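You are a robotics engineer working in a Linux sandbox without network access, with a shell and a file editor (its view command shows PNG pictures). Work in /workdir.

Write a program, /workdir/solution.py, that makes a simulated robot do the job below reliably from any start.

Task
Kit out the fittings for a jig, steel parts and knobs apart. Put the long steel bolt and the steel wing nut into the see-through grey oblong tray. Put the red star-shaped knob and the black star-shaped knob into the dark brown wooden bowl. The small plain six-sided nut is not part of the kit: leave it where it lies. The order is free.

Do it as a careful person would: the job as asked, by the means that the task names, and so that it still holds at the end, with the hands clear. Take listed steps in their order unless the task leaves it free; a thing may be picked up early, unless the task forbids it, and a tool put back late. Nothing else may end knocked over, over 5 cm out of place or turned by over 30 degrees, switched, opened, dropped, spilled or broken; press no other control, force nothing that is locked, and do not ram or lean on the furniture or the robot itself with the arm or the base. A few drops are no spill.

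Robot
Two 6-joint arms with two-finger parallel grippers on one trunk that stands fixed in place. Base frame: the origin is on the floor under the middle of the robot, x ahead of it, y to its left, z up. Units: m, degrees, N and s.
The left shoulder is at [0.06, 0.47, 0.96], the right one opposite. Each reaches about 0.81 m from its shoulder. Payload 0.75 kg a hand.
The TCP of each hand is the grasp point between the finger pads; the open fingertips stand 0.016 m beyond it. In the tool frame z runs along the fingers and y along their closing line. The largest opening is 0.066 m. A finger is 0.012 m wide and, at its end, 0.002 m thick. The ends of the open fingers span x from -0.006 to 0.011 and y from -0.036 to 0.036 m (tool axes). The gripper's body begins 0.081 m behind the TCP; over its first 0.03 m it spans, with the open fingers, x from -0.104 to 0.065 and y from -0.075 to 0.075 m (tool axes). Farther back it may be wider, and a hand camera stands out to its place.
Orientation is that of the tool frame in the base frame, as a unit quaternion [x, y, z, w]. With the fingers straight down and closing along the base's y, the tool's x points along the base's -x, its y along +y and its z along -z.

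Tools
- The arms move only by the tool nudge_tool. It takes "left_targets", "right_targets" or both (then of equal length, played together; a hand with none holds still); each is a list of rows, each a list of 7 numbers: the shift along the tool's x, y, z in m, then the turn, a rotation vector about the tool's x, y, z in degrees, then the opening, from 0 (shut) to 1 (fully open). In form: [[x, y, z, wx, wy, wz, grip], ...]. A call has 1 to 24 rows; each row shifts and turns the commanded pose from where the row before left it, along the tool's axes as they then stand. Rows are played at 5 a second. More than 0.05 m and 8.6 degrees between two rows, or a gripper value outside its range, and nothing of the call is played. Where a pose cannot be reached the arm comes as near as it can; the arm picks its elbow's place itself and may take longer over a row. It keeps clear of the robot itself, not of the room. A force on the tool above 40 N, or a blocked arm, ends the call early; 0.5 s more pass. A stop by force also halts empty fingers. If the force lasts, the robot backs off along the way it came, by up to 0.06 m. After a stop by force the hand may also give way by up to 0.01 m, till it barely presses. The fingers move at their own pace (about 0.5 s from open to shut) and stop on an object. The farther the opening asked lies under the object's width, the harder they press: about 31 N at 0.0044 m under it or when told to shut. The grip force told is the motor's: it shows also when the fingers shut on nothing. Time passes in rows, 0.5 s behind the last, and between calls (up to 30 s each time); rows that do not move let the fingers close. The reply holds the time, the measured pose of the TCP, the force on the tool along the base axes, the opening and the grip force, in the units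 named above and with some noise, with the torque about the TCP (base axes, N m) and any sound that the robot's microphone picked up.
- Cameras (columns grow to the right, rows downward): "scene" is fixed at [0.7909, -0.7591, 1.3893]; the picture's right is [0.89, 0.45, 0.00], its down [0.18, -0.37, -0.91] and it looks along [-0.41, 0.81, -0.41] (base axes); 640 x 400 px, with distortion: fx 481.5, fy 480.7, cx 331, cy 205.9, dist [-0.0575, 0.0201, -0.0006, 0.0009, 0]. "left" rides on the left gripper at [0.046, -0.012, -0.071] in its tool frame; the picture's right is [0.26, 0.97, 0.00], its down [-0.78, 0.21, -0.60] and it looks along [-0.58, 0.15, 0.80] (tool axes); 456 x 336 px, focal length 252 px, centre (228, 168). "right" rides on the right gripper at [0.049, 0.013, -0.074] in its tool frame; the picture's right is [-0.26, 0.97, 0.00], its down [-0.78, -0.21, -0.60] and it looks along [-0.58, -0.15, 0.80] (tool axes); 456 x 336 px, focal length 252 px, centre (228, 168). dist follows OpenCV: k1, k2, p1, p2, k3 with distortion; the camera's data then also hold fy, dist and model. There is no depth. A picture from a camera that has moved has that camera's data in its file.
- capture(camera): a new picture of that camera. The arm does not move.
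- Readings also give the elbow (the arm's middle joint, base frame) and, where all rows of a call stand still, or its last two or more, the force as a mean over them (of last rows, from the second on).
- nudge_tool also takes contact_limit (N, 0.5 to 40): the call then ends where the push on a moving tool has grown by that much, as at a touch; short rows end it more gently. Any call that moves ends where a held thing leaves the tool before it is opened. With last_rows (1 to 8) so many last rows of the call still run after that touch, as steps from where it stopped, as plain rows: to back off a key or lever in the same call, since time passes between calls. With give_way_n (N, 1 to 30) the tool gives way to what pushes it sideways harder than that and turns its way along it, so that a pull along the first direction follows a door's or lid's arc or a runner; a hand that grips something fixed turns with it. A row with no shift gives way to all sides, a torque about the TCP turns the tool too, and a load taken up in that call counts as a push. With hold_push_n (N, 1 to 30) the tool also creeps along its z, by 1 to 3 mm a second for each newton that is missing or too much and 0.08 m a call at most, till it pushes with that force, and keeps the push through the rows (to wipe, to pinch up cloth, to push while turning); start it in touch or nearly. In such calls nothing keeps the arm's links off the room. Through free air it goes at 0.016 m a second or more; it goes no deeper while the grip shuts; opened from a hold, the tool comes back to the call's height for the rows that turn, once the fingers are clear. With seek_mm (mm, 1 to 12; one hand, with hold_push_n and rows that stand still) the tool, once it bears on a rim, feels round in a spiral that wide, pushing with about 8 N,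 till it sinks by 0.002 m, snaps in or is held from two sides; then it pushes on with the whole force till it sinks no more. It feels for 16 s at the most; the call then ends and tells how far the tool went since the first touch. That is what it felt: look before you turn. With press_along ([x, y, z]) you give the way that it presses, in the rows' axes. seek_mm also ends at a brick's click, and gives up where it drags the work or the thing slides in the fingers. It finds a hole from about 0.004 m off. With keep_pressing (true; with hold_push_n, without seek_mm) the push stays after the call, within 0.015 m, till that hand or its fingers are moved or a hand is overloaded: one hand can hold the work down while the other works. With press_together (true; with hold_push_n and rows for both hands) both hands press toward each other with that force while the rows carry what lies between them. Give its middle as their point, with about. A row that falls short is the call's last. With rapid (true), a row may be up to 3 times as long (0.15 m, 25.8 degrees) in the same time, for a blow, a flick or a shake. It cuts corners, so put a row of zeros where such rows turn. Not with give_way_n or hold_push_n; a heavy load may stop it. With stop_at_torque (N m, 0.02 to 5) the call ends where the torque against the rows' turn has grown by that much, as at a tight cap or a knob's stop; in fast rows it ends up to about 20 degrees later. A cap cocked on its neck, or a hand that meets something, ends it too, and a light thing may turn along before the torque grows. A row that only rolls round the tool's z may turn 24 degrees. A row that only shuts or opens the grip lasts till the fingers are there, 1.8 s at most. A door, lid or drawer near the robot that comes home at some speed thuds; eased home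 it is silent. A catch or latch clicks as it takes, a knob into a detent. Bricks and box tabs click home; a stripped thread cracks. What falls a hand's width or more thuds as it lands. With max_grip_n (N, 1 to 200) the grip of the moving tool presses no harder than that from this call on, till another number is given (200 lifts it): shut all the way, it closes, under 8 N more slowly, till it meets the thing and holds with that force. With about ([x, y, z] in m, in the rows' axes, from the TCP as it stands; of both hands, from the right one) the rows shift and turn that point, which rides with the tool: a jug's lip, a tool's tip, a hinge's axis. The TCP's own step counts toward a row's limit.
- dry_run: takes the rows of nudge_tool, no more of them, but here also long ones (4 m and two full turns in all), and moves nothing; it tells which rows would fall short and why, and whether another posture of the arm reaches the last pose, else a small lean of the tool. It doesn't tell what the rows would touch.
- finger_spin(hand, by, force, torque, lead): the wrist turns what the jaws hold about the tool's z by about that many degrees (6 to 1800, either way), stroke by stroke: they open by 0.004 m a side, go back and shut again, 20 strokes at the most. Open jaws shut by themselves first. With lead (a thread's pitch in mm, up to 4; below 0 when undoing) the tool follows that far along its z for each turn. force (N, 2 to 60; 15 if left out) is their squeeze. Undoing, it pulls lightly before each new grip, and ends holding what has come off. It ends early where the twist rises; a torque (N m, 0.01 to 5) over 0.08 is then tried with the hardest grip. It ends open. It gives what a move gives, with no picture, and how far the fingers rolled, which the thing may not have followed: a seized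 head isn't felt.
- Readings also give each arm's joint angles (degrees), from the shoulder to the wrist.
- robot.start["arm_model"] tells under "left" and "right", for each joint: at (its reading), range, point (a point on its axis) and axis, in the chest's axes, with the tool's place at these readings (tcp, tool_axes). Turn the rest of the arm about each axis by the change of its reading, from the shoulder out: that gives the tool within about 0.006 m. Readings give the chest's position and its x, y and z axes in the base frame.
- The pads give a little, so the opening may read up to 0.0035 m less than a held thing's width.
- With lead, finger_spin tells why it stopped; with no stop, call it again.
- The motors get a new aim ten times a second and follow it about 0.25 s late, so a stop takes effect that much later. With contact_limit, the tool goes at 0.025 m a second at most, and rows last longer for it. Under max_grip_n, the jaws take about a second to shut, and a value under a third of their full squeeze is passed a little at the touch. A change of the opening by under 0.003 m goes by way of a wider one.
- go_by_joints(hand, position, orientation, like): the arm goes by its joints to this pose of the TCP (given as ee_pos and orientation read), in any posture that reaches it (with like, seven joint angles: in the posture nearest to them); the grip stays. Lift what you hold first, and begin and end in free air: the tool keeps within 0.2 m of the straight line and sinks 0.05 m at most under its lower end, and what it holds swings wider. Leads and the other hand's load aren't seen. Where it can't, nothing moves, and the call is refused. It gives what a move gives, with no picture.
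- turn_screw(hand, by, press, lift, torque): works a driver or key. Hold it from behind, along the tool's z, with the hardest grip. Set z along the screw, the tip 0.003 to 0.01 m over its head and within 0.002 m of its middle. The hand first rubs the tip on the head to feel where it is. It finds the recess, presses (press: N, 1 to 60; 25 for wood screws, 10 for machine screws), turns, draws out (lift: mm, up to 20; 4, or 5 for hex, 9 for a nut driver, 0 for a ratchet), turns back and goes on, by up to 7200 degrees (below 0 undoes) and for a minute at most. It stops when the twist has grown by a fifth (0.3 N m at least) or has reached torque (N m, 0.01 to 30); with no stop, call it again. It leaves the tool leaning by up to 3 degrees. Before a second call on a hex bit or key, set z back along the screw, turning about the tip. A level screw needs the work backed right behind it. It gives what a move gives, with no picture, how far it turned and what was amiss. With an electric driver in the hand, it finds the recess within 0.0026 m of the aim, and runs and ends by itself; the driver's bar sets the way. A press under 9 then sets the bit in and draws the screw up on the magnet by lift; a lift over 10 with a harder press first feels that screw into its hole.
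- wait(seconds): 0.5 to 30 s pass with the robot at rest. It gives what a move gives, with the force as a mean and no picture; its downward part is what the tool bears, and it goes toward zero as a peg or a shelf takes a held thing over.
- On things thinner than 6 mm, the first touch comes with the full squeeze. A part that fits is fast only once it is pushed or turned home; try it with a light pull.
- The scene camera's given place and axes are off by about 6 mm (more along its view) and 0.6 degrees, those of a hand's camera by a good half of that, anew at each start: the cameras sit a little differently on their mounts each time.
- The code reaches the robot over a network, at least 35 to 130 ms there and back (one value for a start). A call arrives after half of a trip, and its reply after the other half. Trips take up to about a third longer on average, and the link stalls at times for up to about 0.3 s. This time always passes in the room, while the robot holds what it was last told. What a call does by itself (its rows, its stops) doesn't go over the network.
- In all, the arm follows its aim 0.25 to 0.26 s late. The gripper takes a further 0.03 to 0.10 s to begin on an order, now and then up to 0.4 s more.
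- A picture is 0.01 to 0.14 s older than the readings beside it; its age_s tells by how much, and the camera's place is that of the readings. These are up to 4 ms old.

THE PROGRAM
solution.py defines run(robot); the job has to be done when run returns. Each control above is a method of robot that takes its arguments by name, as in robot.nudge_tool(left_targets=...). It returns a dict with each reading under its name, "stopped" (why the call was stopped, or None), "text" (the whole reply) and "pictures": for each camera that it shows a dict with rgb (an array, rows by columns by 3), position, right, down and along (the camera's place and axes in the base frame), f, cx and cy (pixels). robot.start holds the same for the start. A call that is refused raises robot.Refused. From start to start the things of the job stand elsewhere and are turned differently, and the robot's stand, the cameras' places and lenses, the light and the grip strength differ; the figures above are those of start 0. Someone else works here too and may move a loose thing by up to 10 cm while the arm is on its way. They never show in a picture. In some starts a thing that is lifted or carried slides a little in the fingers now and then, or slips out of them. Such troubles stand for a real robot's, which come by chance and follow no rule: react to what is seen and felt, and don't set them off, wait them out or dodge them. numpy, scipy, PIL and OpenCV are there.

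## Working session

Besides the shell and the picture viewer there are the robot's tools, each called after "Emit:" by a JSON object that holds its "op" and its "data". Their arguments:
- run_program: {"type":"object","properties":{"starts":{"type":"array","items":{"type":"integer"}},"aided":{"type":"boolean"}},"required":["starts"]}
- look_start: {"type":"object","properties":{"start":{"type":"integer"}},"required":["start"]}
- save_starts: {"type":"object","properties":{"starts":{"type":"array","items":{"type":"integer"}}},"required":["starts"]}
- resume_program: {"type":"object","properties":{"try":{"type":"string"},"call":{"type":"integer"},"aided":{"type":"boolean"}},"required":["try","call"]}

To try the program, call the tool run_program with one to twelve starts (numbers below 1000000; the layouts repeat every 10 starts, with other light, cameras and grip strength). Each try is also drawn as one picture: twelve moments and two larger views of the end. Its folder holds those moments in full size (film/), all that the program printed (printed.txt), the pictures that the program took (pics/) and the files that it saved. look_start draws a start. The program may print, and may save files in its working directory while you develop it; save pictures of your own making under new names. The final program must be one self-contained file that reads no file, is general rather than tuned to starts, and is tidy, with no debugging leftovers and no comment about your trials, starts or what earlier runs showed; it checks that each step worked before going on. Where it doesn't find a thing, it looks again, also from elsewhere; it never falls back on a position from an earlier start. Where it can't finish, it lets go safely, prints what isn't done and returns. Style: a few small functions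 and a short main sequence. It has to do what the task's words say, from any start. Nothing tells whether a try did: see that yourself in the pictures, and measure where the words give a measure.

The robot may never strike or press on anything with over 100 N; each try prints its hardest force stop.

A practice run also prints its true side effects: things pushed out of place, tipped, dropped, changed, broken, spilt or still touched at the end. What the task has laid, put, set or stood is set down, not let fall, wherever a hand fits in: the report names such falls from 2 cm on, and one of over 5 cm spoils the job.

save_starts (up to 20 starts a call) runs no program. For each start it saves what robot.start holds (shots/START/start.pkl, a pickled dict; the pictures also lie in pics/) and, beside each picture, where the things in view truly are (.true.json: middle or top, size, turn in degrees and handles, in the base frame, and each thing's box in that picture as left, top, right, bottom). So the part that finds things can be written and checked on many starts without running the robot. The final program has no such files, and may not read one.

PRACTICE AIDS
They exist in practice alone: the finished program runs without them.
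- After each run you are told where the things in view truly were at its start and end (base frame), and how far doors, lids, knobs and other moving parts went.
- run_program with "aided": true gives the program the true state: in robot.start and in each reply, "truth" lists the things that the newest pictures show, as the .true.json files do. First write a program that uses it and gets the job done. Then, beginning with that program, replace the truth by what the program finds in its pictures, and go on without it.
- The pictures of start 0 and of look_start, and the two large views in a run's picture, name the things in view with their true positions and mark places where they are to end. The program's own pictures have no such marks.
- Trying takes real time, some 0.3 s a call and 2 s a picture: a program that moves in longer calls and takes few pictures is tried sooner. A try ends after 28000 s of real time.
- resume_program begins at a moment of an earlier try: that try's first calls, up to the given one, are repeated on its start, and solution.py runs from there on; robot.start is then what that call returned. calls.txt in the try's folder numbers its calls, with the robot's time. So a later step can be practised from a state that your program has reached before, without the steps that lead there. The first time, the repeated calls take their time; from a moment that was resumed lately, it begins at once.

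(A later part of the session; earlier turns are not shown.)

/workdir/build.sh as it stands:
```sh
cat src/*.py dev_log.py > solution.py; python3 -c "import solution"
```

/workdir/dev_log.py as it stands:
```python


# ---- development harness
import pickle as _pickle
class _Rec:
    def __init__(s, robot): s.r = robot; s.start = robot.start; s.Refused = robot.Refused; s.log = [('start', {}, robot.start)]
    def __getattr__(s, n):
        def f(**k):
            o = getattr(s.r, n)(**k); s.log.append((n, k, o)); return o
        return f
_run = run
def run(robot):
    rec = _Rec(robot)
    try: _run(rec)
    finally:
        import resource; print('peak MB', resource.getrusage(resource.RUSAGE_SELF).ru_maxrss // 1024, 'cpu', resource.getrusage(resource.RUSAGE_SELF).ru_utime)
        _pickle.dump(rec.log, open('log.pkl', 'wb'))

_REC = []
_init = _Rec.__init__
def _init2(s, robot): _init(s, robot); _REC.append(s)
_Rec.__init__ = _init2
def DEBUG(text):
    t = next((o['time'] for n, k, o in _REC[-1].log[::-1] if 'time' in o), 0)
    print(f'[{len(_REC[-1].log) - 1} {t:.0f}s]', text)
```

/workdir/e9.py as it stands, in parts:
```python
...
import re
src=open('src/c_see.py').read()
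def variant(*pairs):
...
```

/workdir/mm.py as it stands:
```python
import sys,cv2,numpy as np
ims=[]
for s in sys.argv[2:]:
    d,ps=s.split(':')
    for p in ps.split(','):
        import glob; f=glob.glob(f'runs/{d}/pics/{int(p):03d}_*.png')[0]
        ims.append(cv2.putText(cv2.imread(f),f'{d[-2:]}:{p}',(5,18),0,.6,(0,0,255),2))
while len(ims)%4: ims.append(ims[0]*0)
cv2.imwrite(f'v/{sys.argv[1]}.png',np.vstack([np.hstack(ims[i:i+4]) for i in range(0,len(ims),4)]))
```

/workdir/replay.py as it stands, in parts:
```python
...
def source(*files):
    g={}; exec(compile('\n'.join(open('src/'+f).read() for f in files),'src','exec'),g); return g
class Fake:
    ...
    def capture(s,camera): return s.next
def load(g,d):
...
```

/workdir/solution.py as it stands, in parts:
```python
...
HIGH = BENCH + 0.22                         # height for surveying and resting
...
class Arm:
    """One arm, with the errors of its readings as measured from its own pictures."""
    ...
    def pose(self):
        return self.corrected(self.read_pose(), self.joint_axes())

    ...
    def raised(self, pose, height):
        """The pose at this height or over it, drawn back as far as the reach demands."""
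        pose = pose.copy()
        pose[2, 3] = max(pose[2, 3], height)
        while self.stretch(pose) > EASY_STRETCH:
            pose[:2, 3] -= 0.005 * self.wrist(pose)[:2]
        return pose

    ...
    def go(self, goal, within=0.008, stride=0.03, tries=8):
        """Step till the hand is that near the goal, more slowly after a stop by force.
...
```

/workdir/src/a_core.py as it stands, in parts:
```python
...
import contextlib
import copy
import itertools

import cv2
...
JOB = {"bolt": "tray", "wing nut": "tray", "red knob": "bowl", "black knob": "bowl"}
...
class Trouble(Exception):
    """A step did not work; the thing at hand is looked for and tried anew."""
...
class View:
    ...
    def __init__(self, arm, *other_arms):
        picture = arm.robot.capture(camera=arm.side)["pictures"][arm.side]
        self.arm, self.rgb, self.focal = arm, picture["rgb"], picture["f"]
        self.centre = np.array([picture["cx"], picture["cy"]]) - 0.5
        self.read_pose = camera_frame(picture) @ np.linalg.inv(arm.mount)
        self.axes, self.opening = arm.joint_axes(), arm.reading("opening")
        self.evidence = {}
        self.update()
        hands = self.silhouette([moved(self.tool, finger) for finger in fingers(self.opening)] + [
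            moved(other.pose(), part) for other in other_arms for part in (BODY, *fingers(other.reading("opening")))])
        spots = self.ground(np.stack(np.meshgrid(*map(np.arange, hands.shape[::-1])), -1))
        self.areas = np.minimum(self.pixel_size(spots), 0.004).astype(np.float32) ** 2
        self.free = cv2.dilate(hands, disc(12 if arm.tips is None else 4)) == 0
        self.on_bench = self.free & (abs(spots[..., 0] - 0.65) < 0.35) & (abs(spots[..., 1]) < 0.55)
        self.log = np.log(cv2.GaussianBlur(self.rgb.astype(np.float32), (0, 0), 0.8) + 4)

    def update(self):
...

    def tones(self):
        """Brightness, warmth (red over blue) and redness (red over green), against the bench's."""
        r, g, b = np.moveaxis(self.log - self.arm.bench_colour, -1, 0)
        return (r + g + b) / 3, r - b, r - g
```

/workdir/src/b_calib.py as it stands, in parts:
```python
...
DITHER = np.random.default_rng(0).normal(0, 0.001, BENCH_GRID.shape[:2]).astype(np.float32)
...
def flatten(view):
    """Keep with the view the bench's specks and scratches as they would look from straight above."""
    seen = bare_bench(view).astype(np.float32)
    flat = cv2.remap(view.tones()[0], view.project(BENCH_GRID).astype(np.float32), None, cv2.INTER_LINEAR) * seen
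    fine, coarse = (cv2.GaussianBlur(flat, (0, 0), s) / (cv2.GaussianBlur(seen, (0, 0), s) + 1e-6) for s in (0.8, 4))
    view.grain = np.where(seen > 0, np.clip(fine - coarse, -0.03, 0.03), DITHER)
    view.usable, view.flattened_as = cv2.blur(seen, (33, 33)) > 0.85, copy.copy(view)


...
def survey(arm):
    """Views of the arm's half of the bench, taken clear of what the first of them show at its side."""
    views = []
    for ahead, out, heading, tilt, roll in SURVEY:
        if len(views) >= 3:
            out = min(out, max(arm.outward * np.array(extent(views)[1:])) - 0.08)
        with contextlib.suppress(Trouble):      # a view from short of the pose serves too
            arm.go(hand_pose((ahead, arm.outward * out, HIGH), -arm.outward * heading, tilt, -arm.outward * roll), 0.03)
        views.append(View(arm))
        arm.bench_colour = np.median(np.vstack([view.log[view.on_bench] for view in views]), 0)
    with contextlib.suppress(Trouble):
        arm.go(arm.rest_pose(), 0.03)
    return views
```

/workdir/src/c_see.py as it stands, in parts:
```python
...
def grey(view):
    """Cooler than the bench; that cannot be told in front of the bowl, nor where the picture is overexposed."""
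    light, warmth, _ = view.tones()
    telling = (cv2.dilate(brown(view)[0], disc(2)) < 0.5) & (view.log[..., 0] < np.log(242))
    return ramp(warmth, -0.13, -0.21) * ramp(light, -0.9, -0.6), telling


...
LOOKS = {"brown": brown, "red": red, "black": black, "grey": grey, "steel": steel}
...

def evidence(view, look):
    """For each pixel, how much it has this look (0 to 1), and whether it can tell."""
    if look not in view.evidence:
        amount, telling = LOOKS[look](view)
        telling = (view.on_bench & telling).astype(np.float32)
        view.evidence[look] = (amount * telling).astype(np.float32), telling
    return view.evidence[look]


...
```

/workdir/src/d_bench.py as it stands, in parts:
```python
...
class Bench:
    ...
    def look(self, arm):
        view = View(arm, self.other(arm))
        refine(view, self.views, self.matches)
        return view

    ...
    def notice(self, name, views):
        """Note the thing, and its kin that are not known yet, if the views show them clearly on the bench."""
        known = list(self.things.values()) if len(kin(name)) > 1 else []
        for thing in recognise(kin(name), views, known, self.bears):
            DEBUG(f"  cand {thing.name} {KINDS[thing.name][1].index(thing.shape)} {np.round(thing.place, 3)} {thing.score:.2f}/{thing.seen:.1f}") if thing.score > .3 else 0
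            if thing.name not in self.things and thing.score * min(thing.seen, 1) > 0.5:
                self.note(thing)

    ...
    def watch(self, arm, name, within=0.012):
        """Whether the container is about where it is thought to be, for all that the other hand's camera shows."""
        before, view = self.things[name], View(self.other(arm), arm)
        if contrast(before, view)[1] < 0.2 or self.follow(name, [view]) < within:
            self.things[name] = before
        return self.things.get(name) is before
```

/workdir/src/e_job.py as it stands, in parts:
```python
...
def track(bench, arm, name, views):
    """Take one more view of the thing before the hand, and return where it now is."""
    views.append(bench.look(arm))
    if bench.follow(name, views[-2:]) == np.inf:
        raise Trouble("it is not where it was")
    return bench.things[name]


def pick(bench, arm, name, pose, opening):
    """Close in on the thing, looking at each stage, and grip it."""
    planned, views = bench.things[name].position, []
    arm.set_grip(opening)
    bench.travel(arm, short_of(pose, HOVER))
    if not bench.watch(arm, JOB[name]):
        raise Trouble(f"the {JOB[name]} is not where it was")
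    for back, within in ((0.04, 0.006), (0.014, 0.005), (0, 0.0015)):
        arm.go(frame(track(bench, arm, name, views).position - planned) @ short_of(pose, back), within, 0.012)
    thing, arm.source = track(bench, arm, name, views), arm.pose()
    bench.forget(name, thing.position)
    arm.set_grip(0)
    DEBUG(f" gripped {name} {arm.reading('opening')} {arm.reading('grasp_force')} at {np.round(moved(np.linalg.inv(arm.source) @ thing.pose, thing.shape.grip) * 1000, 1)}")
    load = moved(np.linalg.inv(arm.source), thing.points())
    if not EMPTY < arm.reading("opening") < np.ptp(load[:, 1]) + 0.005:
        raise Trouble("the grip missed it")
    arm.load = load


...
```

View /workdir/v/a.png

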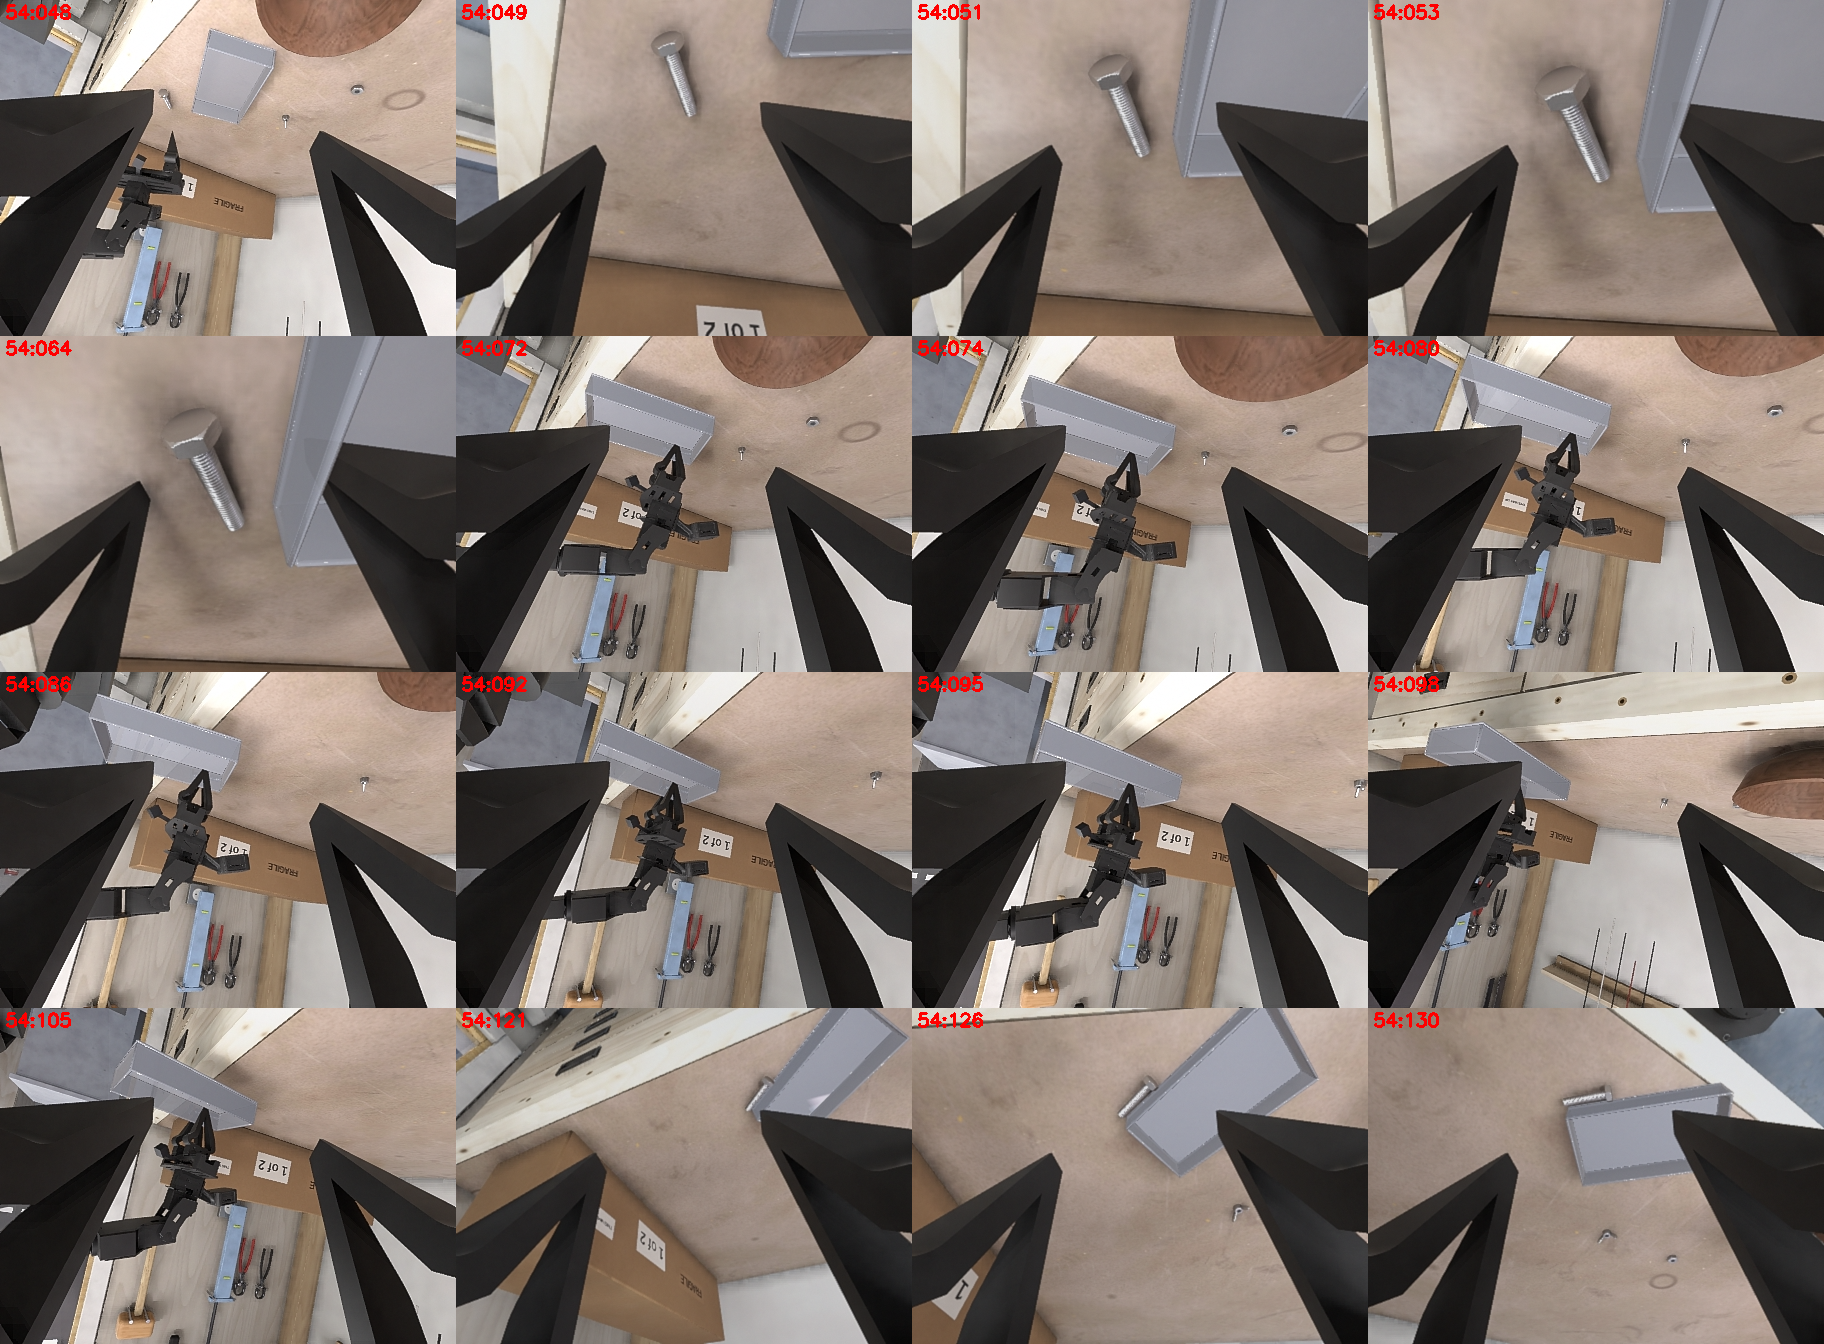

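View /workdir/runs/027_start56/film.png

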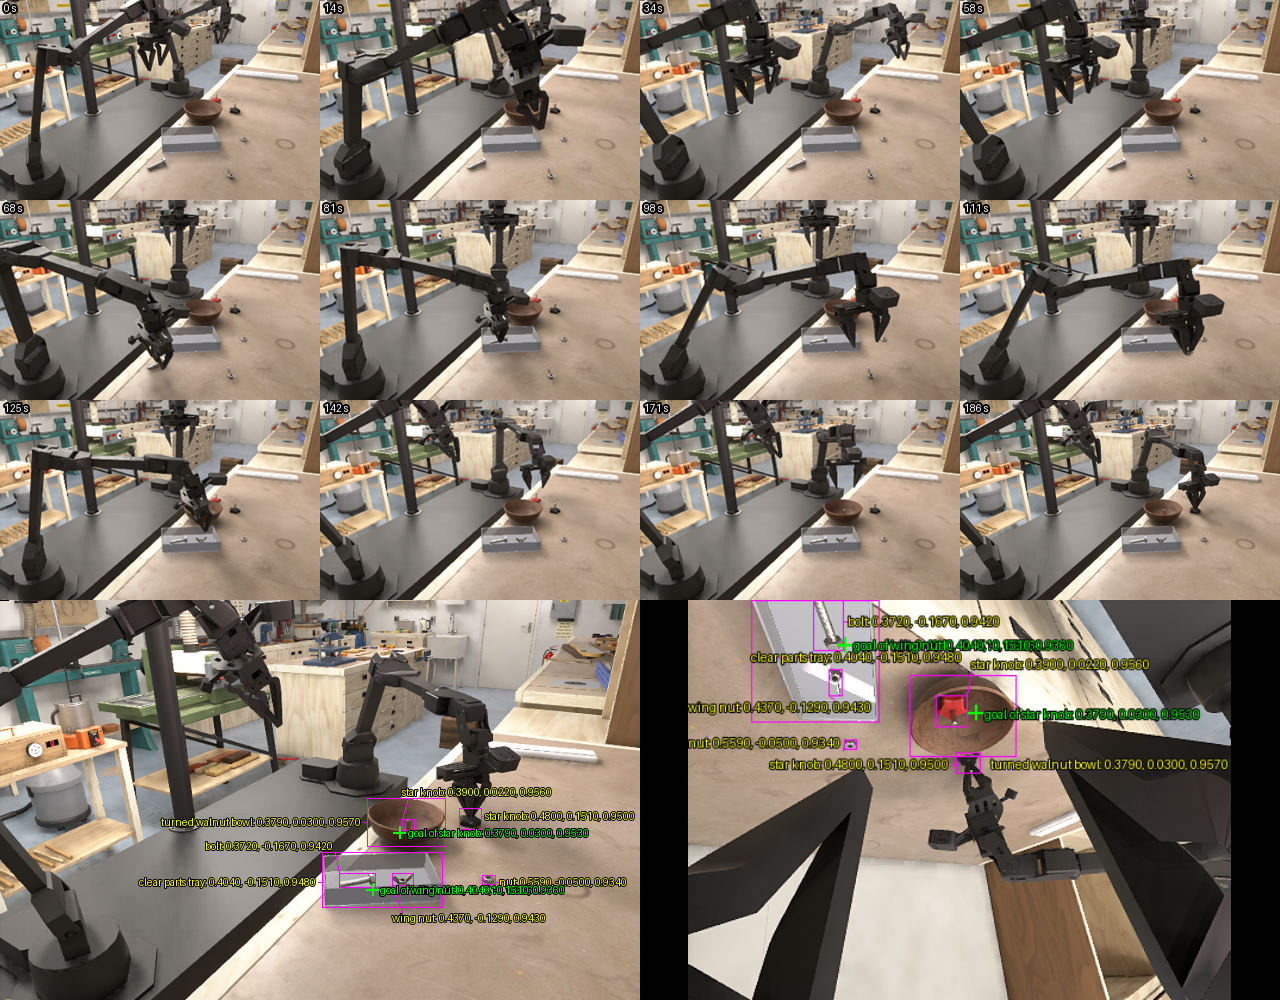

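```bash
cd /workdir && rm -rf src_bak27 && cp -r src src_bak27 && python3 - <<'E'
def sub(p,*pairs):
    s=open(p).read()
    for a,b in pairs:
        assert s.count(a)==1,(p,a,s.count(a)); s=s.replace(a,b)
    open(p,'w').write(s)
s=open('dev_log.py').read(); open('dev_log.py','w').write(s[:s.index('\nimport faulthandler')])
sub('src/a_core.py',
 ('import copy\n','import copy\nimport functools\n'),
 ('        self.evidence = {}\n',''),
 ('        self.log = np.log(cv2.GaussianBlur(self.rgb.astype(np.float32), (0, 0), 0.8) + 4)\n',''),
 ('    def tones(self):','''    def log(self):
        return np.log(cv2.GaussianBlur(self.rgb.astype(np.float32), (0, 0), 0.8) + 4)

    def tones(self):'''),
 ('self.log - self.arm','self.log() - self.arm'))
sub('src/b_calib.py',
 ('view.log[view.on_bench]','view.log()[view.on_bench]'),
 ('view.grain = np.where(seen > 0, np.clip(fine - coarse, -0.03, 0.03), DITHER)','view.grain = np.uint8(128 + 4200 * np.where(seen > 0, np.clip(fine - coarse, -0.03, 0.03), DITHER))'))
sub('src/c_see.py',
 ('view.log[..., 0]','view.log()[..., 0]'),
 ('''def evidence(view, look):''','''@functools.lru_cache(maxsize=16)
def evidence(view, look):'''),
 ('''    if look not in view.evidence:
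        amount, telling = LOOKS[look](view)
        telling = (view.on_bench & telling).astype(np.float32)
        view.evidence[look] = (amount * telling).astype(np.float32), telling
    return view.evidence[look]
''','''    amount, telling = LOOKS[look](view)
    telling = (view.on_bench & telling).astype(np.float32)
    return (amount * telling).astype(np.float32), telling
'''))
sub('src/e_job.py',
 ('''    """Take one more view of the thing before the hand, and return where it now is."""
    views.append(bench.look(arm))
''','''    """Take one more view of the thing before the hand, and of its container; returns where the thing now is."""
    if not bench.watch(arm, JOB[name]):
        raise Trouble(f"the {JOB[name]} is not where it was")
    views.append(bench.look(arm))
'''),
 ('''    if not bench.watch(arm, JOB[name]):
        raise Trouble(f"the {JOB[name]} is not where it was")
    for back''','''    for back'''))
E
cat > s2.py <<'E'
from replay import *
import resource
g=source('a_core.py','b_calib.py','c_see.py','d_bench.py','e_job.py'); g['DEBUG']=print
arms,V=load(g,sys.argv[1]); V=V[:16]; A=list(arms.values())
for a in A: a.bench_colour=np.median(np.vstack([(v.log() if callable(v.log) else v.log)[v.on_bench] for v in V if v.arm is a]),0)
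t=time.time(); m=g['calibrate'](A,V); print(len(m),sum(len(x[2]) for x in m),time.time()-t)
for a in A: print(a.errors/a.SPREAD)
B=g['Bench'].__new__(g['Bench']); B.arms=A; B.things={}; B.hints={}; B.views=V; B.front,B.right,B.left=g['extent'](V)
for name in g['KINDS']:
    if name not in B.things: B.notice(name,V)
print(time.time()-t)
E
python3 s2.py runs/025_start3; mv src src_new; cp -r src_bak27 src; python3 s2.py runs/025_start3; rm -rf src; mv src_new src; sh build.sh
```

```text
64 1531 5.199894428253174
[-0.47 -0.2   0.44  0.68 -0.52  0.62 -0.37  0.08  0.04 -0.98 -0.06 -0.18  0.02 -0.47  0.08]
[-0.41 -0.24  0.51  0.34 -0.4   0.18 -0.29 -0.22  1.19 -0.42  0.12  0.1  -0.02  0.47  0.19]
  cand tray 0 [ 0.56 -0.05  3.14  0.  ] 0.93/2.2
  cand bowl 0 [0.51 0.13 0.   0.  ] 0.97/2.2
  cand red knob 0 [0.52 0.28 0.   0.  ] 0.72/1.8
  cand black knob 0 [0.69 0.2  0.   0.  ] 0.82/3.0
  cand nut 0 [0.74 0.05 0.   0.  ] 0.80/3.0
  cand bolt 0 [ 0.54 -0.24  3.58  0.  ] 0.78/3.0
  cand wing nut 0 [ 0.62 -0.18  2.19  0.  ] 0.63/3.0
8.01909875869751
64 1531 5.050827741622925
[-0.47 -0.2   0.44  0.68 -0.52  0.62 -0.37  0.08  0.04 -0.98 -0.06 -0.18  0.02 -0.46  0.08]
[-0.41 -0.24  0.51  0.34 -0.4   0.18 -0.29 -0.22  1.19 -0.42  0.12  0.1  -0.02  0.46  0.19]
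  cand tray 0 [ 0.56 -0.05  3.14  0.  ] 0.93/2.2
  cand bowl 0 [0.51 0.13 0.   0.  ] 0.97/2.2
  cand red knob 0 [0.52 0.28 0.   0.  ] 0.72/1.8
  cand black knob 0 [0.69 0.2  0.   0.  ] 0.82/3.0
  cand nut 0 [0.74 0.05 0.   0.  ] 0.80/3.0
  cand bolt 0 [ 0.54 -0.24  3.6   0.  ] 0.78/3.0
  cand wing nut 0 [ 0.62 -0.18  2.19  0.  ] 0.63/3.0
8.245325565338135
```

Emit:
{"op": "run_program", "data": {"starts": [54], "aided": true}}

```text
start 54: the program ran to its end; ended at 243 s after 189 calls; force stops 1, the hardest at 40 N; side effects: none; picture: runs/028_start54/film.png
truly, at the start (base frame, m): bolt middle [0.411, -0.401, 0.939], turned -48.0 degrees; clear parts tray middle [0.453, -0.252, 0.947], turned -153.0 degrees; wing nut middle [0.612, -0.248, 0.94], turned 146.0 degrees; star knob middle [0.369, 0.185, 0.95], turned -131.0 degrees; turned walnut bowl middle [0.406, -0.033, 0.957], turned -17.0 degrees; star knob middle [0.504, 0.178, 0.95], turned 10.0 degrees; spare bar lamp middle [0.528, 0.667, 0.941], turned -172.0 degrees; nut middle [0.607, -0.1, 0.934], turned 180.0 degrees
truly, at the end (base frame, m): bolt middle [0.471, -0.287, 0.942], turned 24.0 degrees; clear parts tray middle [0.451, -0.253, 0.947], turned -153.0 degrees; wing nut middle [0.461, -0.248, 0.943], turned -153.0 degrees; star knob middle [0.411, -0.044, 0.956], turned -138.0 degrees; turned walnut bowl middle [0.406, -0.033, 0.957], turned -16.0 degrees; star knob middle [0.398, -0.01, 0.964], turned 2.0 degrees; nut middle [0.607, -0.1, 0.934], turned 180.0 degrees; spare bar lamp middle [0.528, 0.667, 0.941], turned -172.0 degrees
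truly, parts that move: end chest top drawer slides from 0 (shut) to 420 (open) mm: 0 at the start, 0 to 0 on the way, 0 at the end; end chest second drawer slides from 0 (shut) to 420 (open) mm: 0 at the start, 0 to 0 on the way, 0 at the end
eft err [ 0.1 -1.1 -1.1] turn 0.7 D 0.566 F [-14.0, 21.0, -12.6] open 0.0661 
[171 218s]    go left err [ 0.4 -1.4 -3.1] turn 0.4 D 0.566 F [14.4, -20.0, 7.6] open 0.0661 
[172 218s]   follow bowl [0.9 0.  0.  0. ] 0.81/0.9
[172 218s]   inside black knob 0 [ 0.398 -0.023  0.     0.01 ] 0.87/1.0 [array([15., -9., 10.])]
[172 218s]   way left [ 0.3  -0.03  1.17] gap 0.097
[173 220s]    go left err [-5.4  1.9 -1. ] turn 0.4 D 0.563 F [2.7, -2.3, -3.9] open 0.0661 
[174 223s]    go right err [-10.9   4.    0.3] turn 1.7 D 0.523 F [-18.1, -8.1, -11.5] open 0.0659 
[175 224s]    go right err [ 0.6 -0.  -1. ] turn 0.3 D 0.523 F [-17.3, -7.1, -8.1] open 0.0659 
[176 224s]   follow tray [ 0.6  0.  -0.7  0. ] 0.95/0.8
[176 224s]   inside bolt 0 [ 0.457 -0.296  0.423  0.002] 0.47/1.0 [array([0., 0., 0.])]
[176 224s]   way left [0.29 0.   1.17] gap 0.198
[177 226s]    go left err [-1.5  0.4 -1.5] turn 0.4 D 0.535 F [8.8, -19.9, 11.2] open 0.0661 
[178 227s]    go right err [ 2.2 -0.6 -0.1] turn 0.5 D 0.533 F [-18.4, -11.0, -12.9] open 0.0659 
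[179 227s]   follow tray [-1.3  0.   0.7  0. ] 0.95/0.8
[179 227s]   inside wing nut 0 [ 0.453 -0.255  0.448  0.002] 0.42/1.0 [array([-0., -0.,  0.])]
[179 227s]   way left [0.24 0.16 1.23] gap 0.141
[180 230s]    go left err [2.1 4.  2. ] turn 0.4 D 0.512 F [4.1, -8.9, 6.9] open 0.0661 
[181 232s]    go right err [ 6.9 -0.8 -2.8] turn 0.4 D 0.566 F [-15.2, -20.5, -11.3] open 0.0659 
[182 232s]   follow bowl [-0.5 -3.6  0.   0. ] 0.81/0.9
[182 232s]   inside red knob 0 [ 0.406 -0.053  0.     0.01 ] 0.78/0.9 [array([  2., -10.,   0.])]
[182 232s]   peeps True
[182 232s]   way left [0.23 0.18 1.23] gap 0.142
[183 234s]    go left err [0.5 0.7 1.7] turn 0.6 D 0.503 F [6.0, -7.8, 11.0] open 0.0661 
[184 235s]    go right err [ 1.2 -0.6  0.3] turn 0.4 D 0.577 F [-17.3, -22.6, -14.5] open 0.0659 
[185 235s]   follow bowl [0. 0. 0. 0.] 0.82/0.9
[185 235s]   inside black knob 0 [ 0.395 -0.018  0.     0.01 ] 0.77/1.0 [array([-3.,  5.,  0.])]
[186 239s]    go right err [-3.1  1.  14.2] turn 3.2 D 0.473 F [12.6, 7.9, 10.4] open 0.0659 
[187 240s]    go right err [ 1.7  1.5 -1.5] turn 0.4 D 0.473 F [0.3, 0.5, 8.5] open 0.0659 
[188 242s]    go left err [0.9 2.8 5.2] turn 1.8 D 0.477 F [0.5, -1.4, 5.8] open 0.0661 
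[189 243s]    go left err [ 0.   0.6 -0.2] turn 0.5 D 0.477 F [1.6, 1.1, 5.0] open 0.0661 
The bolt is in the tray.
The wing nut is in the tray.
The red knob is in the bowl.
The black knob is in the bowl.
peak MB 287 cpu 34.571854
```

```bash
cd /workdir && grep -E "follow|stop" runs/028_start54/printed.txt | cut -c1-130 | head -60; cat dev_shift.py; cat > dev_resume.py <<'E'

_run2 = run
def run(robot):
    import glob
    now = robot.wait(seconds=0.5)
    print('truth', [(t.get('name'), t.get('middle'), t.get('turn')) for c in ('scene',) for t in robot.capture(camera=c).get('truth', [])])
    class R:
        Refused = robot.Refused
        start = _pickle.load(open('/workdir/shots/%d/start.pkl' % START, 'rb'))
        def __getattr__(s, n): return getattr(robot, n)
    init = Arm.__init__
    def init2(s, rb, side):
        init(s, rb, side); s.reply = rb.wait(seconds=0.5)
        if s.pose()[2, 3] < HIGH - 0.05: s.go(s.raised(s.pose(), HIGH), 0.02)
    Arm.__init__ = init2
    _run2(R())
E
(cat src/*.py dev_log.py dev_resume.py; echo "START = 54") > solution.py; python3 -c "import solution"
```

```text
[40 62s]   follow tray [ 2.6 -0.6  0.4  0. ] 0.93/1.0
[41 62s]   follow bolt [0. 0. 0. 0.] 0.72/1.0
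[43 65s]   follow tray [ 1.3 -0.6 -0.7  0. ] 0.93/1.0
[44 65s]   follow bolt [0. 0. 0. 0.] 0.67/1.0
[46 67s]   follow tray [1.3 0.  0.  0. ] 0.93/1.0
[47 67s]   follow bolt [0. 0. 0. 0.] 0.61/1.0
[53 73s]   follow tray [ 1.3 -1.3  0.   0. ] 0.93/1.0
[54 73s]   follow bolt [ 0.4 -0.4  0.   0. ] 0.61/1.0
[60 84s]   follow tray [ 1.9 -0.6  0.4  0. ] 0.93/1.0
[63 87s]   follow tray [ 1.9 -0.6  0.   0. ] 0.95/0.8
[73 98s]   follow tray [-2.6  0.  -1.4  0. ] 0.96/0.8
[78 104s]   follow tray [ 2.6 -1.3  0.7  0. ] 0.93/1.0
[79 104s]   follow wing nut [0.5 0.  0.  0. ] 0.83/1.0
[83 109s]   follow tray [2.6 0.  1.4 0. ] 0.92/1.0
[84 109s]   follow wing nut [-0.5  0.5  0.   0. ] 0.80/1.0
[86 111s]   follow tray [0. 0. 0. 0.] 0.92/1.0
[87 111s]   follow wing nut [-0.5  0.   0.   0. ] 0.76/1.0
[89 113s]   follow tray [ 3.9 -1.3  1.4  0. ] 0.93/1.0
[90 113s]   follow wing nut [-0.5  0.5  0.   0. ] 0.76/1.0
[95 123s]   follow tray [ 1.3 -1.9  0.7  0. ] 0.94/0.9
[98 126s]   follow tray [ 0.  -3.2 -0.4  0. ] 0.95/0.6
[107 137s]   follow tray [0.  0.  1.4 0. ] 0.96/0.8
[113 146s]   follow bowl [-0.5  0.   0.   0. ] 0.95/1.0
[114 146s]   follow red knob [ 0.  -1.2  0.   0. ] 0.85/1.0
[116 149s]   follow bowl [-0.5 -0.5  0.   0. ] 0.94/1.0
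[117 149s]   follow red knob [-0.6  0.   0.   0. ] 0.86/1.0
[119 151s]   follow bowl [-0.9  0.   0.   0. ] 0.95/1.0
[120 151s]   follow red knob [0.  0.6 0.  0. ] 0.85/1.0
[122 153s]   follow bowl [0. 0. 0. 0.] 0.93/1.0
[123 153s]   follow red knob [1.1 0.  0.  0. ] 0.85/1.0
[128 165s]   follow bowl [0.  0.9 0.  0. ] 0.89/1.0
[132 169s]   follow bowl [ 2.7 -0.9  0.   0. ] 0.83/0.6
[139 178s]   follow bowl [-3.6  2.3  0.   0. ] 0.91/0.8
[144 185s]   follow bowl [ 3.2 -2.7  0.   0. ] 0.84/1.0
[145 185s]   follow black knob [-1.7  1.2  0.   0. ] 0.86/1.0
[147 188s]   follow bowl [ 2.7 -3.2  0.   0. ] 0.83/1.0
[148 188s]   follow black knob [0. 0. 0. 0.] 0.88/1.0
[150 190s]   follow bowl [ 2.7 -2.7  0.   0. ] 0.83/1.0
[151 190s]   follow black knob [0. 0. 0. 0.] 0.86/1.0
[153 192s]   follow bowl [ 4.1 -2.3  0.   0. ] 0.84/1.0
[154 192s]   follow black knob [ 0.  -0.6  0.   0. ] 0.85/1.0
[159 203s]   follow bowl [ 3.2 -2.7  0.   0. ] 0.81/1.0
[163 207s]   follow bowl [ 2.7 -2.7  0.   0. ] 0.71/0.9
[172 218s]   follow bowl [0.9 0.  0.  0. ] 0.81/0.9
[176 224s]   follow tray [ 0.6  0.  -0.7  0. ] 0.95/0.8
[179 227s]   follow tray [-1.3  0.   0.7  0. ] 0.95/0.8
[182 232s]   follow bowl [-0.5 -3.6  0.   0. ] 0.81/0.9
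[185 235s]   follow bowl [0. 0. 0. 0.] 0.82/0.9

# ---- development: put the belief about a container off, as if it had been moved
_lower, _transfer = lower, transfer
_S = {'n': 0}
def _off(bench, name):
    rng = np.random.default_rng(int(bench.left * 1e4) + _S['n']); a, d = rng.uniform(0, 6.28), rng.uniform(0.02, 0.09)
    shift = d * np.array([np.cos(a), np.sin(a)])
    for key in [JOB[name]] + [k for k in JOB if JOB[k] == JOB[name] and bench.is_placed(k)]:
        bench.things[key] = bench.things[key].shifted(shift)
    DEBUG(f"SHIFTED {JOB[name]} by {np.round(shift, 3)}")
def _l(bench, arm, name):
    _S['n'] += 1; _off(bench, name)
    return _lower(bench, arm, name)
lower = _l
```

Emit:
{"op": "save_starts", "data": {"starts": [54]}}

```text
shots/54: start.pkl, pics/000_scene.true.json, pics/000_right.true.json, pics/000_left.true.json
```

Emit:
{"op": "resume_program", "data": {"try": "027_start54", "call": 43, "aided": true}}

```text
start 54: the program ran to its end; ended at 357 s after 227 calls; force stops 1, the hardest at 40 N; side effects: none; picture: runs/030_start54/film.png
truly, at the start (base frame, m): bolt middle [0.411, -0.401, 0.939], turned -48.0 degrees; clear parts tray middle [0.453, -0.252, 0.947], turned -153.0 degrees; wing nut middle [0.612, -0.248, 0.94], turned 146.0 degrees; star knob middle [0.369, 0.185, 0.95], turned -131.0 degrees; turned walnut bowl middle [0.406, -0.033, 0.957], turned -17.0 degrees; star knob middle [0.504, 0.178, 0.95], turned 10.0 degrees; spare bar lamp middle [0.528, 0.667, 0.941], turned -172.0 degrees; nut middle [0.607, -0.1, 0.934], turned 180.0 degrees
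truly, at the end (base frame, m): bolt middle [0.469, -0.337, 0.942], turned 18.0 degrees; clear parts tray middle [0.448, -0.305, 0.947], turned -154.0 degrees; wing nut middle [0.452, -0.284, 0.943], turned -152.0 degrees; star knob middle [0.406, -0.046, 0.956], turned -165.0 degrees; turned walnut bowl middle [0.405, -0.034, 0.957], turned -16.0 degrees; star knob middle [0.401, -0.009, 0.964], turned -1.0 degrees; nut middle [0.607, -0.1, 0.934], turned 180.0 degrees; spare bar lamp middle [0.528, 0.667, 0.941], turned -172.0 degrees
truly, parts that move: narrow chest top drawer slides from 0 (shut) to 420 (open) mm: 0 at the start, 0 to 0 on the way, 0 at the end; end chest top drawer slides from 0 (shut) to 420 (open) mm: 0 at the start, 0 to 0 on the way, 0 at the end; end chest second drawer slides from 0 (shut) to 420 (open) mm: 0 at the start, 0 to 0 on the way, 0 at the end
 [-0.9  0.   0.   0. ] 0.81/0.9
[206 329s]   inside black knob 0 [ 0.398 -0.025  0.     0.01 ] 0.89/1.0 [array([15., -9., 10.])]
[206 329s]   way left [ 0.3  -0.06  1.14] gap 0.083
[207 331s]    go left err [-1.6 -2.3 -0.6] turn 0.3 D 0.547 F [10.8, -22.4, 9.9] open 0.0661 
[208 334s]    go right err [-12.3   3.5  -4.9] turn 2.0 D 0.510 F [-17.9, -6.8, -9.7] open 0.0657 
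[209 335s]    go right err [1.  1.5 0.3] turn 0.1 D 0.510 F [-16.4, -4.7, -8.6] open 0.0657 
[210 335s]   follow tray [ 0.6 -2.6  0.4  0. ] 0.94/0.7
[210 335s]   inside bolt 0 [ 0.454 -0.345  0.324  0.002] 0.46/1.0 [array([-1., -0.,  0.])]
[210 335s]   way left [ 0.29 -0.03  1.17] gap 0.197
[211 338s]    go left err [-2.  -0.3 -0.4] turn 0.3 D 0.555 F [-1.2, -0.3, -10.6] open 0.0661 
[212 339s]    go right err [4.8 0.3 0.8] turn 0.5 D 0.513 F [-17.4, -8.9, -11.1] open 0.0657 
[213 339s]   follow tray [-1.3  3.9 -0.4  0. ] 0.94/0.9
[213 339s]   inside wing nut 0 [ 0.442 -0.291  0.45   0.002] 0.40/1.0 [array([-0.,  0.,  0.])]
[213 339s]   way left [0.24 0.16 1.23] gap 0.141
[214 342s]    go left err [2.6 4.4 2.5] turn 1.2 D 0.512 F [4.3, -10.2, 9.3] open 0.0661 
[215 343s]    go left err [ 1.8 -1.8 -4.4] turn 1.1 D 0.512 F [-5.5, 9.9, -16.5] open 0.0661 
[216 345s]    go right err [ 6.2 -0.6 -4.3] turn 0.2 D 0.564 F [-16.6, -20.2, -13.7] open 0.0657 
[217 345s]   follow bowl [ 0.  -4.6  0.   0. ] 0.79/0.9
[217 345s]   inside red knob 0 [ 0.399 -0.055  0.     0.01 ] 0.84/1.0 [array([-2., -9.,  0.])]
[217 345s]   peeps True
[217 345s]   way left [0.23 0.18 1.23] gap 0.141
[218 347s]    go left err [-0.9  3.4  6.7] turn 1.0 D 0.502 F [5.2, -10.7, 14.2] open 0.0661 
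[219 348s]    go left err [ 3.  -3.5 -4.4] turn 0.7 D 0.502 F [-1.1, -0.8, 8.0] open 0.0661 
[220 349s]    go right err [ 1.7 -1.  -1.3] turn 0.2 D 0.577 F [-16.8, -22.6, -15.5] open 0.0657 
[221 349s]   follow bowl [0.5 0.5 0.  0. ] 0.82/0.9
[221 349s]   inside black knob 0 [ 0.397 -0.018  0.     0.01 ] 0.80/1.0 [array([-2.,  7.,  0.])]
[222 353s]    go right err [-2.2  0.6 14.6] turn 3.2 D 0.475 F [12.7, 8.3, 8.1] open 0.0657 
[223 354s]    go right err [ 2.9  0.5 -1.5] turn 0.1 D 0.475 F [0.5, 1.2, 8.8] open 0.0657 
[224 356s]    go left err [2.4 6.3 6.5] turn 0.8 D 0.476 F [1.0, -0.6, 4.8] open 0.0661 
[225 357s]    go left err [ 1.  -0.  -0.3] turn 0.4 D 0.476 F [1.8, 1.3, 8.5] open 0.0661 
The bolt is in the tray.
The wing nut is in the tray.
The red knob is in the bowl.
The black knob is in the bowl.
peak MB 295 cpu 42.550665
```

```bash
cd /workdir && grep -vE " way " runs/030_start54/printed.txt | sed 's/(right hand).*//' | awk '/grasp bolt/{f=1} f||!/ go /{print} /grasp wing/{exit}' | cut -c1-220; ls runs | tail -4; ls runs/030_start54/pics/*.png | sed 's/.*\///; s/.png//' | tr '\n' ' '
```

```text
truth [('bolt', None, None), ('clear parts tray', None, None), ('wing nut', None, None), ('star knob', None, None), ('turned walnut bowl', None, None), ('star knob', None, None), ('nut', None, None)]
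[37 117s] extent 0.329 -0.589 0.538
[37 117s]   cand tray 0 [ 0.441 -0.312  2.018  0.   ] 0.95/2.3
[37 117s]   cand bowl 0 [ 0.403 -0.04   0.     0.   ] 0.92/2.6
[37 117s]   cand red knob 0 [0.368 0.182 0.    0.   ] 0.82/2.7
[37 117s]   cand black knob 0 [0.502 0.17  0.    0.   ] 0.81/2.5
[37 117s]   cand nut 0 [ 0.602 -0.11   0.     0.   ] 0.83/3.0
[37 117s]   cand wing nut 0 [ 0.605 -0.257  2.518  0.   ] 0.75/2.5
[37 117s]   cand bolt 0 [ 0.399 -0.403  5.423  0.   ] 0.65/2.9
[37 117s]  grasp bolt right margin 3 tilt 28 heading -4 yaw 311 open 0.034 D 0.302
[38 136s]    go left err [-1.6 -1.  -0.1] turn 1.5 D 0.561 F [-7.6, 21.1, -11.3] open 0.0663 
[39 137s]    go left err [0.6 1.3 0.8] turn 0.4 D 0.561 F [9.1, -24.6, 14.0] open 0.0663 
[41 140s]    go right err [-1.5  1.  -6.4] turn 2.5 D 0.324 F [13.4, 5.7, 6.5] open 0.0341 
[42 141s]    go right err [ 1.4 -0.  -0.7] turn 0.7 D 0.324 F [2.3, -0.8, -8.3] open 0.0341 
[43 141s]   follow tray [1.9 0.  0.  0. ] 0.92/1.0
[44 141s]   follow bolt [-3.1 -1.8  2.9  0. ] 0.70/1.0
[45 144s]    go right err [ 5.3  4.2 -0.4] turn 0.6 D 0.306 F [-0.3, 2.4, 8.4] open 0.0341 
[46 145s]    go right err [-0.8 -0.1  1.8] turn 0.0 D 0.306 F [15.4, 5.0, 0.1] open 0.0341 
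[47 145s]   follow tray [ 2.6 -0.6 -0.7  0. ] 0.93/1.0
[48 145s]   follow bolt [0.  0.4 0.  0. ] 0.60/1.0
[49 147s]    go right err [1.  2.3 4.4] turn 1.1 D 0.301 F [-1.3, 1.1, 13.1] open 0.0345 
[50 148s]    go right err [0.5 1.1 3.9] turn 0.9 D 0.301 F [-4.5, 0.4, 11.9] open 0.0347 
[51 148s]   follow tray [ 2.6 -0.6  0.4  0. ] 0.93/1.0
[52 148s]   follow bolt [ 4.4 -7.5  0.   0. ] 0.54/0.9
[53 150s]    go right err [-6.6  2.3  0.3] turn 1.5 D 0.301 F [-24.8, 0.6, 25.8] open 0.034 
[54 150s]    go right err [-2.5  1.   1.1] turn 1.0 D 0.301 F [5.9, 2.8, 9.6] open 0.0333 stopped in row 2 
[55 152s]    go right err [-2.5  0.7  0.7] turn 0.4 D 0.301 F [2.6, 4.5, 14.3] open 0.0338 
[56 153s]    go right err [-1.6 -0.1  0.8] turn 0.6 D 0.301 F [-8.7, -1.1, 7.8] open 0.0342 
[57 154s]    go right err [-1.4 -0.4  0.6] turn 0.4 D 0.301 F [-16.0, -1.9, 3.7] open 0.0336 
[58 155s]    go right err [-0.7 -0.1  0.6] turn 0.3 D 0.301 F [-23.0, -4.7, 9.0] open 0.0337 
[59 155s]   follow tray [ 2.6 -1.3 -0.4  0. ] 0.93/1.0
[60 155s]   follow bolt [-0.9 -1.8 -5.7  0. ] 0.23/0.8
[60 155s]   cand bolt 0 [ 0.397 -0.418  5.598  0.   ] 0.52/0.9
bolt: it is not where it was
[62 159s]    go right err [ 1.1 -2.  -3.9] turn 0.9 D 0.351 F [2.4, 0.6, -10.5] open 0.0339 
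[64 162s]    go left err [ 3.1 -3.2 -6.8] turn 1.2 D 0.573 F [-7.9, 24.0, -11.1] open 0.0663 
[65 163s]    go left err [-0.1 -1.2 -2.2] turn 0.2 D 0.573 F [9.7, -27.5, 11.0] open 0.0663 
[66 165s]    go right err [-8.  -0.7 13.5] turn 2.9 D 0.494 F [-13.4, -2.0, -14.4] open 0.0659 
[67 166s]    go right err [ 1.2 -1.1  0.3] turn 0.3 D 0.494 F [1.4, 0.4, 8.4] open 0.0659 
[68 166s]   cand bolt 0 [ 0.392 -0.411  5.585  0.   ] 0.72/1.0
[68 166s]  grasp bolt right margin 3 tilt 20 heading -30 yaw 320 open 0.034 D 0.336
[69 169s]    go left err [3.6 3.4 0.7] turn 0.3 D 0.561 F [9.1, -22.5, 11.4] open 0.0663 
[71 172s]    go right err [ 0.7 -4.2  4.1] turn 5.9 D 0.373 F [14.1, 5.7, 5.1] open 0.0339 
[72 173s]    go right err [-2.4  0.1  0.3] turn 0.7 D 0.373 F [-3.3, 0.5, -7.6] open 0.0339 
[73 173s]   follow tray [1.9 0.  0.4 0. ] 0.92/1.0
[74 173s]   follow bolt [-0.9  1.8  0.   0. ] 0.61/1.0
[75 175s]    go right err [2.5 0.2 8.5] turn 1.4 D 0.350 F [1.6, 2.1, 8.1] open 0.0339 
[76 176s]    go right err [-0.2  0.3  0.4] turn 0.5 D 0.350 F [-0.3, 1.7, 5.7] open 0.0339 
[77 176s]   follow tray [ 1.3 -0.6 -0.7  0. ] 0.93/1.0
[78 176s]   follow bolt [-0.9  0.9  0.   0. ] 0.52/1.0
[79 178s]    go right err [-0.6 -0.5 -1.2] turn 0.3 D 0.340 F [0.7, 1.0, 8.2] open 0.0339 
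[80 178s]   follow tray [ 2.6  0.  -0.7  0. ] 0.93/1.0
[81 178s]   follow bolt [ 0.9  0.9 -2.1  0. ] 0.49/1.0
[82 180s]    go right err [ 0.2 -0.2  0.7] turn 0.1 D 0.337 F [-0.8, 3.3, 11.5] open 0.0336 
[83 180s]   follow tray [-1.3 -1.9 -2.5  0. ] 0.94/1.0
[84 180s]   follow bolt [0. 0. 0. 0.] 0.49/1.0
[85 182s]  gripped bolt 0.0085 22.6 at [ 4.3  0.1 10.6]
[85 182s]  release cost 6.1 tilt 20 load [ 0.016 -0.032  0.012] bottom 0.004 D 0.388 back 0.000 wide 0.004
[86 185s]    go right err [ 2.6  1.3 -0.3] turn 1.0 D 0.385 F [1.3, -1.0, -11.6] open 0.0085 
[87 188s]    go right err [ 1.   2.5 -3.7] turn 3.4 D 0.428 F [-16.0, -3.1, -7.8] open 0.0085 
[88 189s]    go right err [ 0.4 -0.4  2.1] turn 0.9 D 0.414 F [17.6, 4.2, 3.2] open 0.0084 
[89 189s]   follow tray [ 2.6 -1.3 -1.1  0. ] 0.94/1.0
[90 191s]    go right err [1.4 1.9 0.6] turn 0.3 D 0.396 F [0.4, -1.3, 4.2] open 0.0084 
[91 192s]    go right err [-0.   1.1  0.8] turn 0.8 D 0.388 F [2.0, 2.0, 7.1] open 0.0084 
[92 192s]   follow tray [-1.3 -2.6 -2.1  0. ] 0.94/0.8
[94 195s]    go right err [ 0.7 -1.1  0.1] turn 0.7 D 0.396 F [3.0, 1.8, -5.7] open 0.0266 
[95 196s]    go right err [ 0.3 -1.3  0.2] turn 0.5 D 0.414 F [0.5, -0.1, -11.5] open 0.0266 
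[97 199s]    go left err [-0.2  0.9  2. ] turn 0.2 D 0.545 F [9.0, -20.7, 10.9] open 0.0663 
[98 200s]    go right err [ 1.  -1.7 -2.3] turn 0.7 D 0.428 F [0.7, 1.2, -11.1] open 0.0656 
[99 202s]    go right err [-0.5 -2.6  5.3] turn 1.2 D 0.506 F [-16.8, -6.6, -10.9] open 0.0656 
[100 202s]    go right err [ 1.6 -0.2 -0.8] turn 0.6 D 0.506 F [3.7, 0.7, 8.7] open 0.0656 
[101 202s]   follow tray [ 0.  -0.6 -1.1  0. ] 0.94/0.7
[101 202s]   inside bolt 0 [ 0.455 -0.345  0.313  0.002] 0.46/1.0 [array([ 2., -0.,  2.])]
[101 202s]  grasp wing nut right margin 3 tilt 22 heading -29 yaw 144 open 0.066 D 0.565
027_start62
027_start63
028_start54
030_start54
052_right 054_scene 060_right 062_right 065_right 067_right 070_right 072_right 074_right 077_right 081_left 083_left 086_left 088_left 091_left 093_left 095_left 098_left 106_left 107_right 111_left 112_right 115_left 116_right 124_left 125_right 134_right 140_left 141_right 144_left 145_right 147_left 148_right 151_left 152_right 157_left 161_left 171_right 176_left 177_right 181_left 182_right 185_left 186_right 189_left 190_right 196_left 199_left 210_right 218_right 219_left 221_right 222_left 224_right 225_left 227_right 228_left 235_right 239_right 248_left 253_right 254_left 256_right 257_left 260_right 261_left 265_right 266_left 273_right 276_right 284_left 289_right 292_right 296_right 300_right 
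```

```bash
cd /workdir && python3 mm.py a 030_start54:107,112,116,125,141,145,148,152
```

```text
(no output)
```

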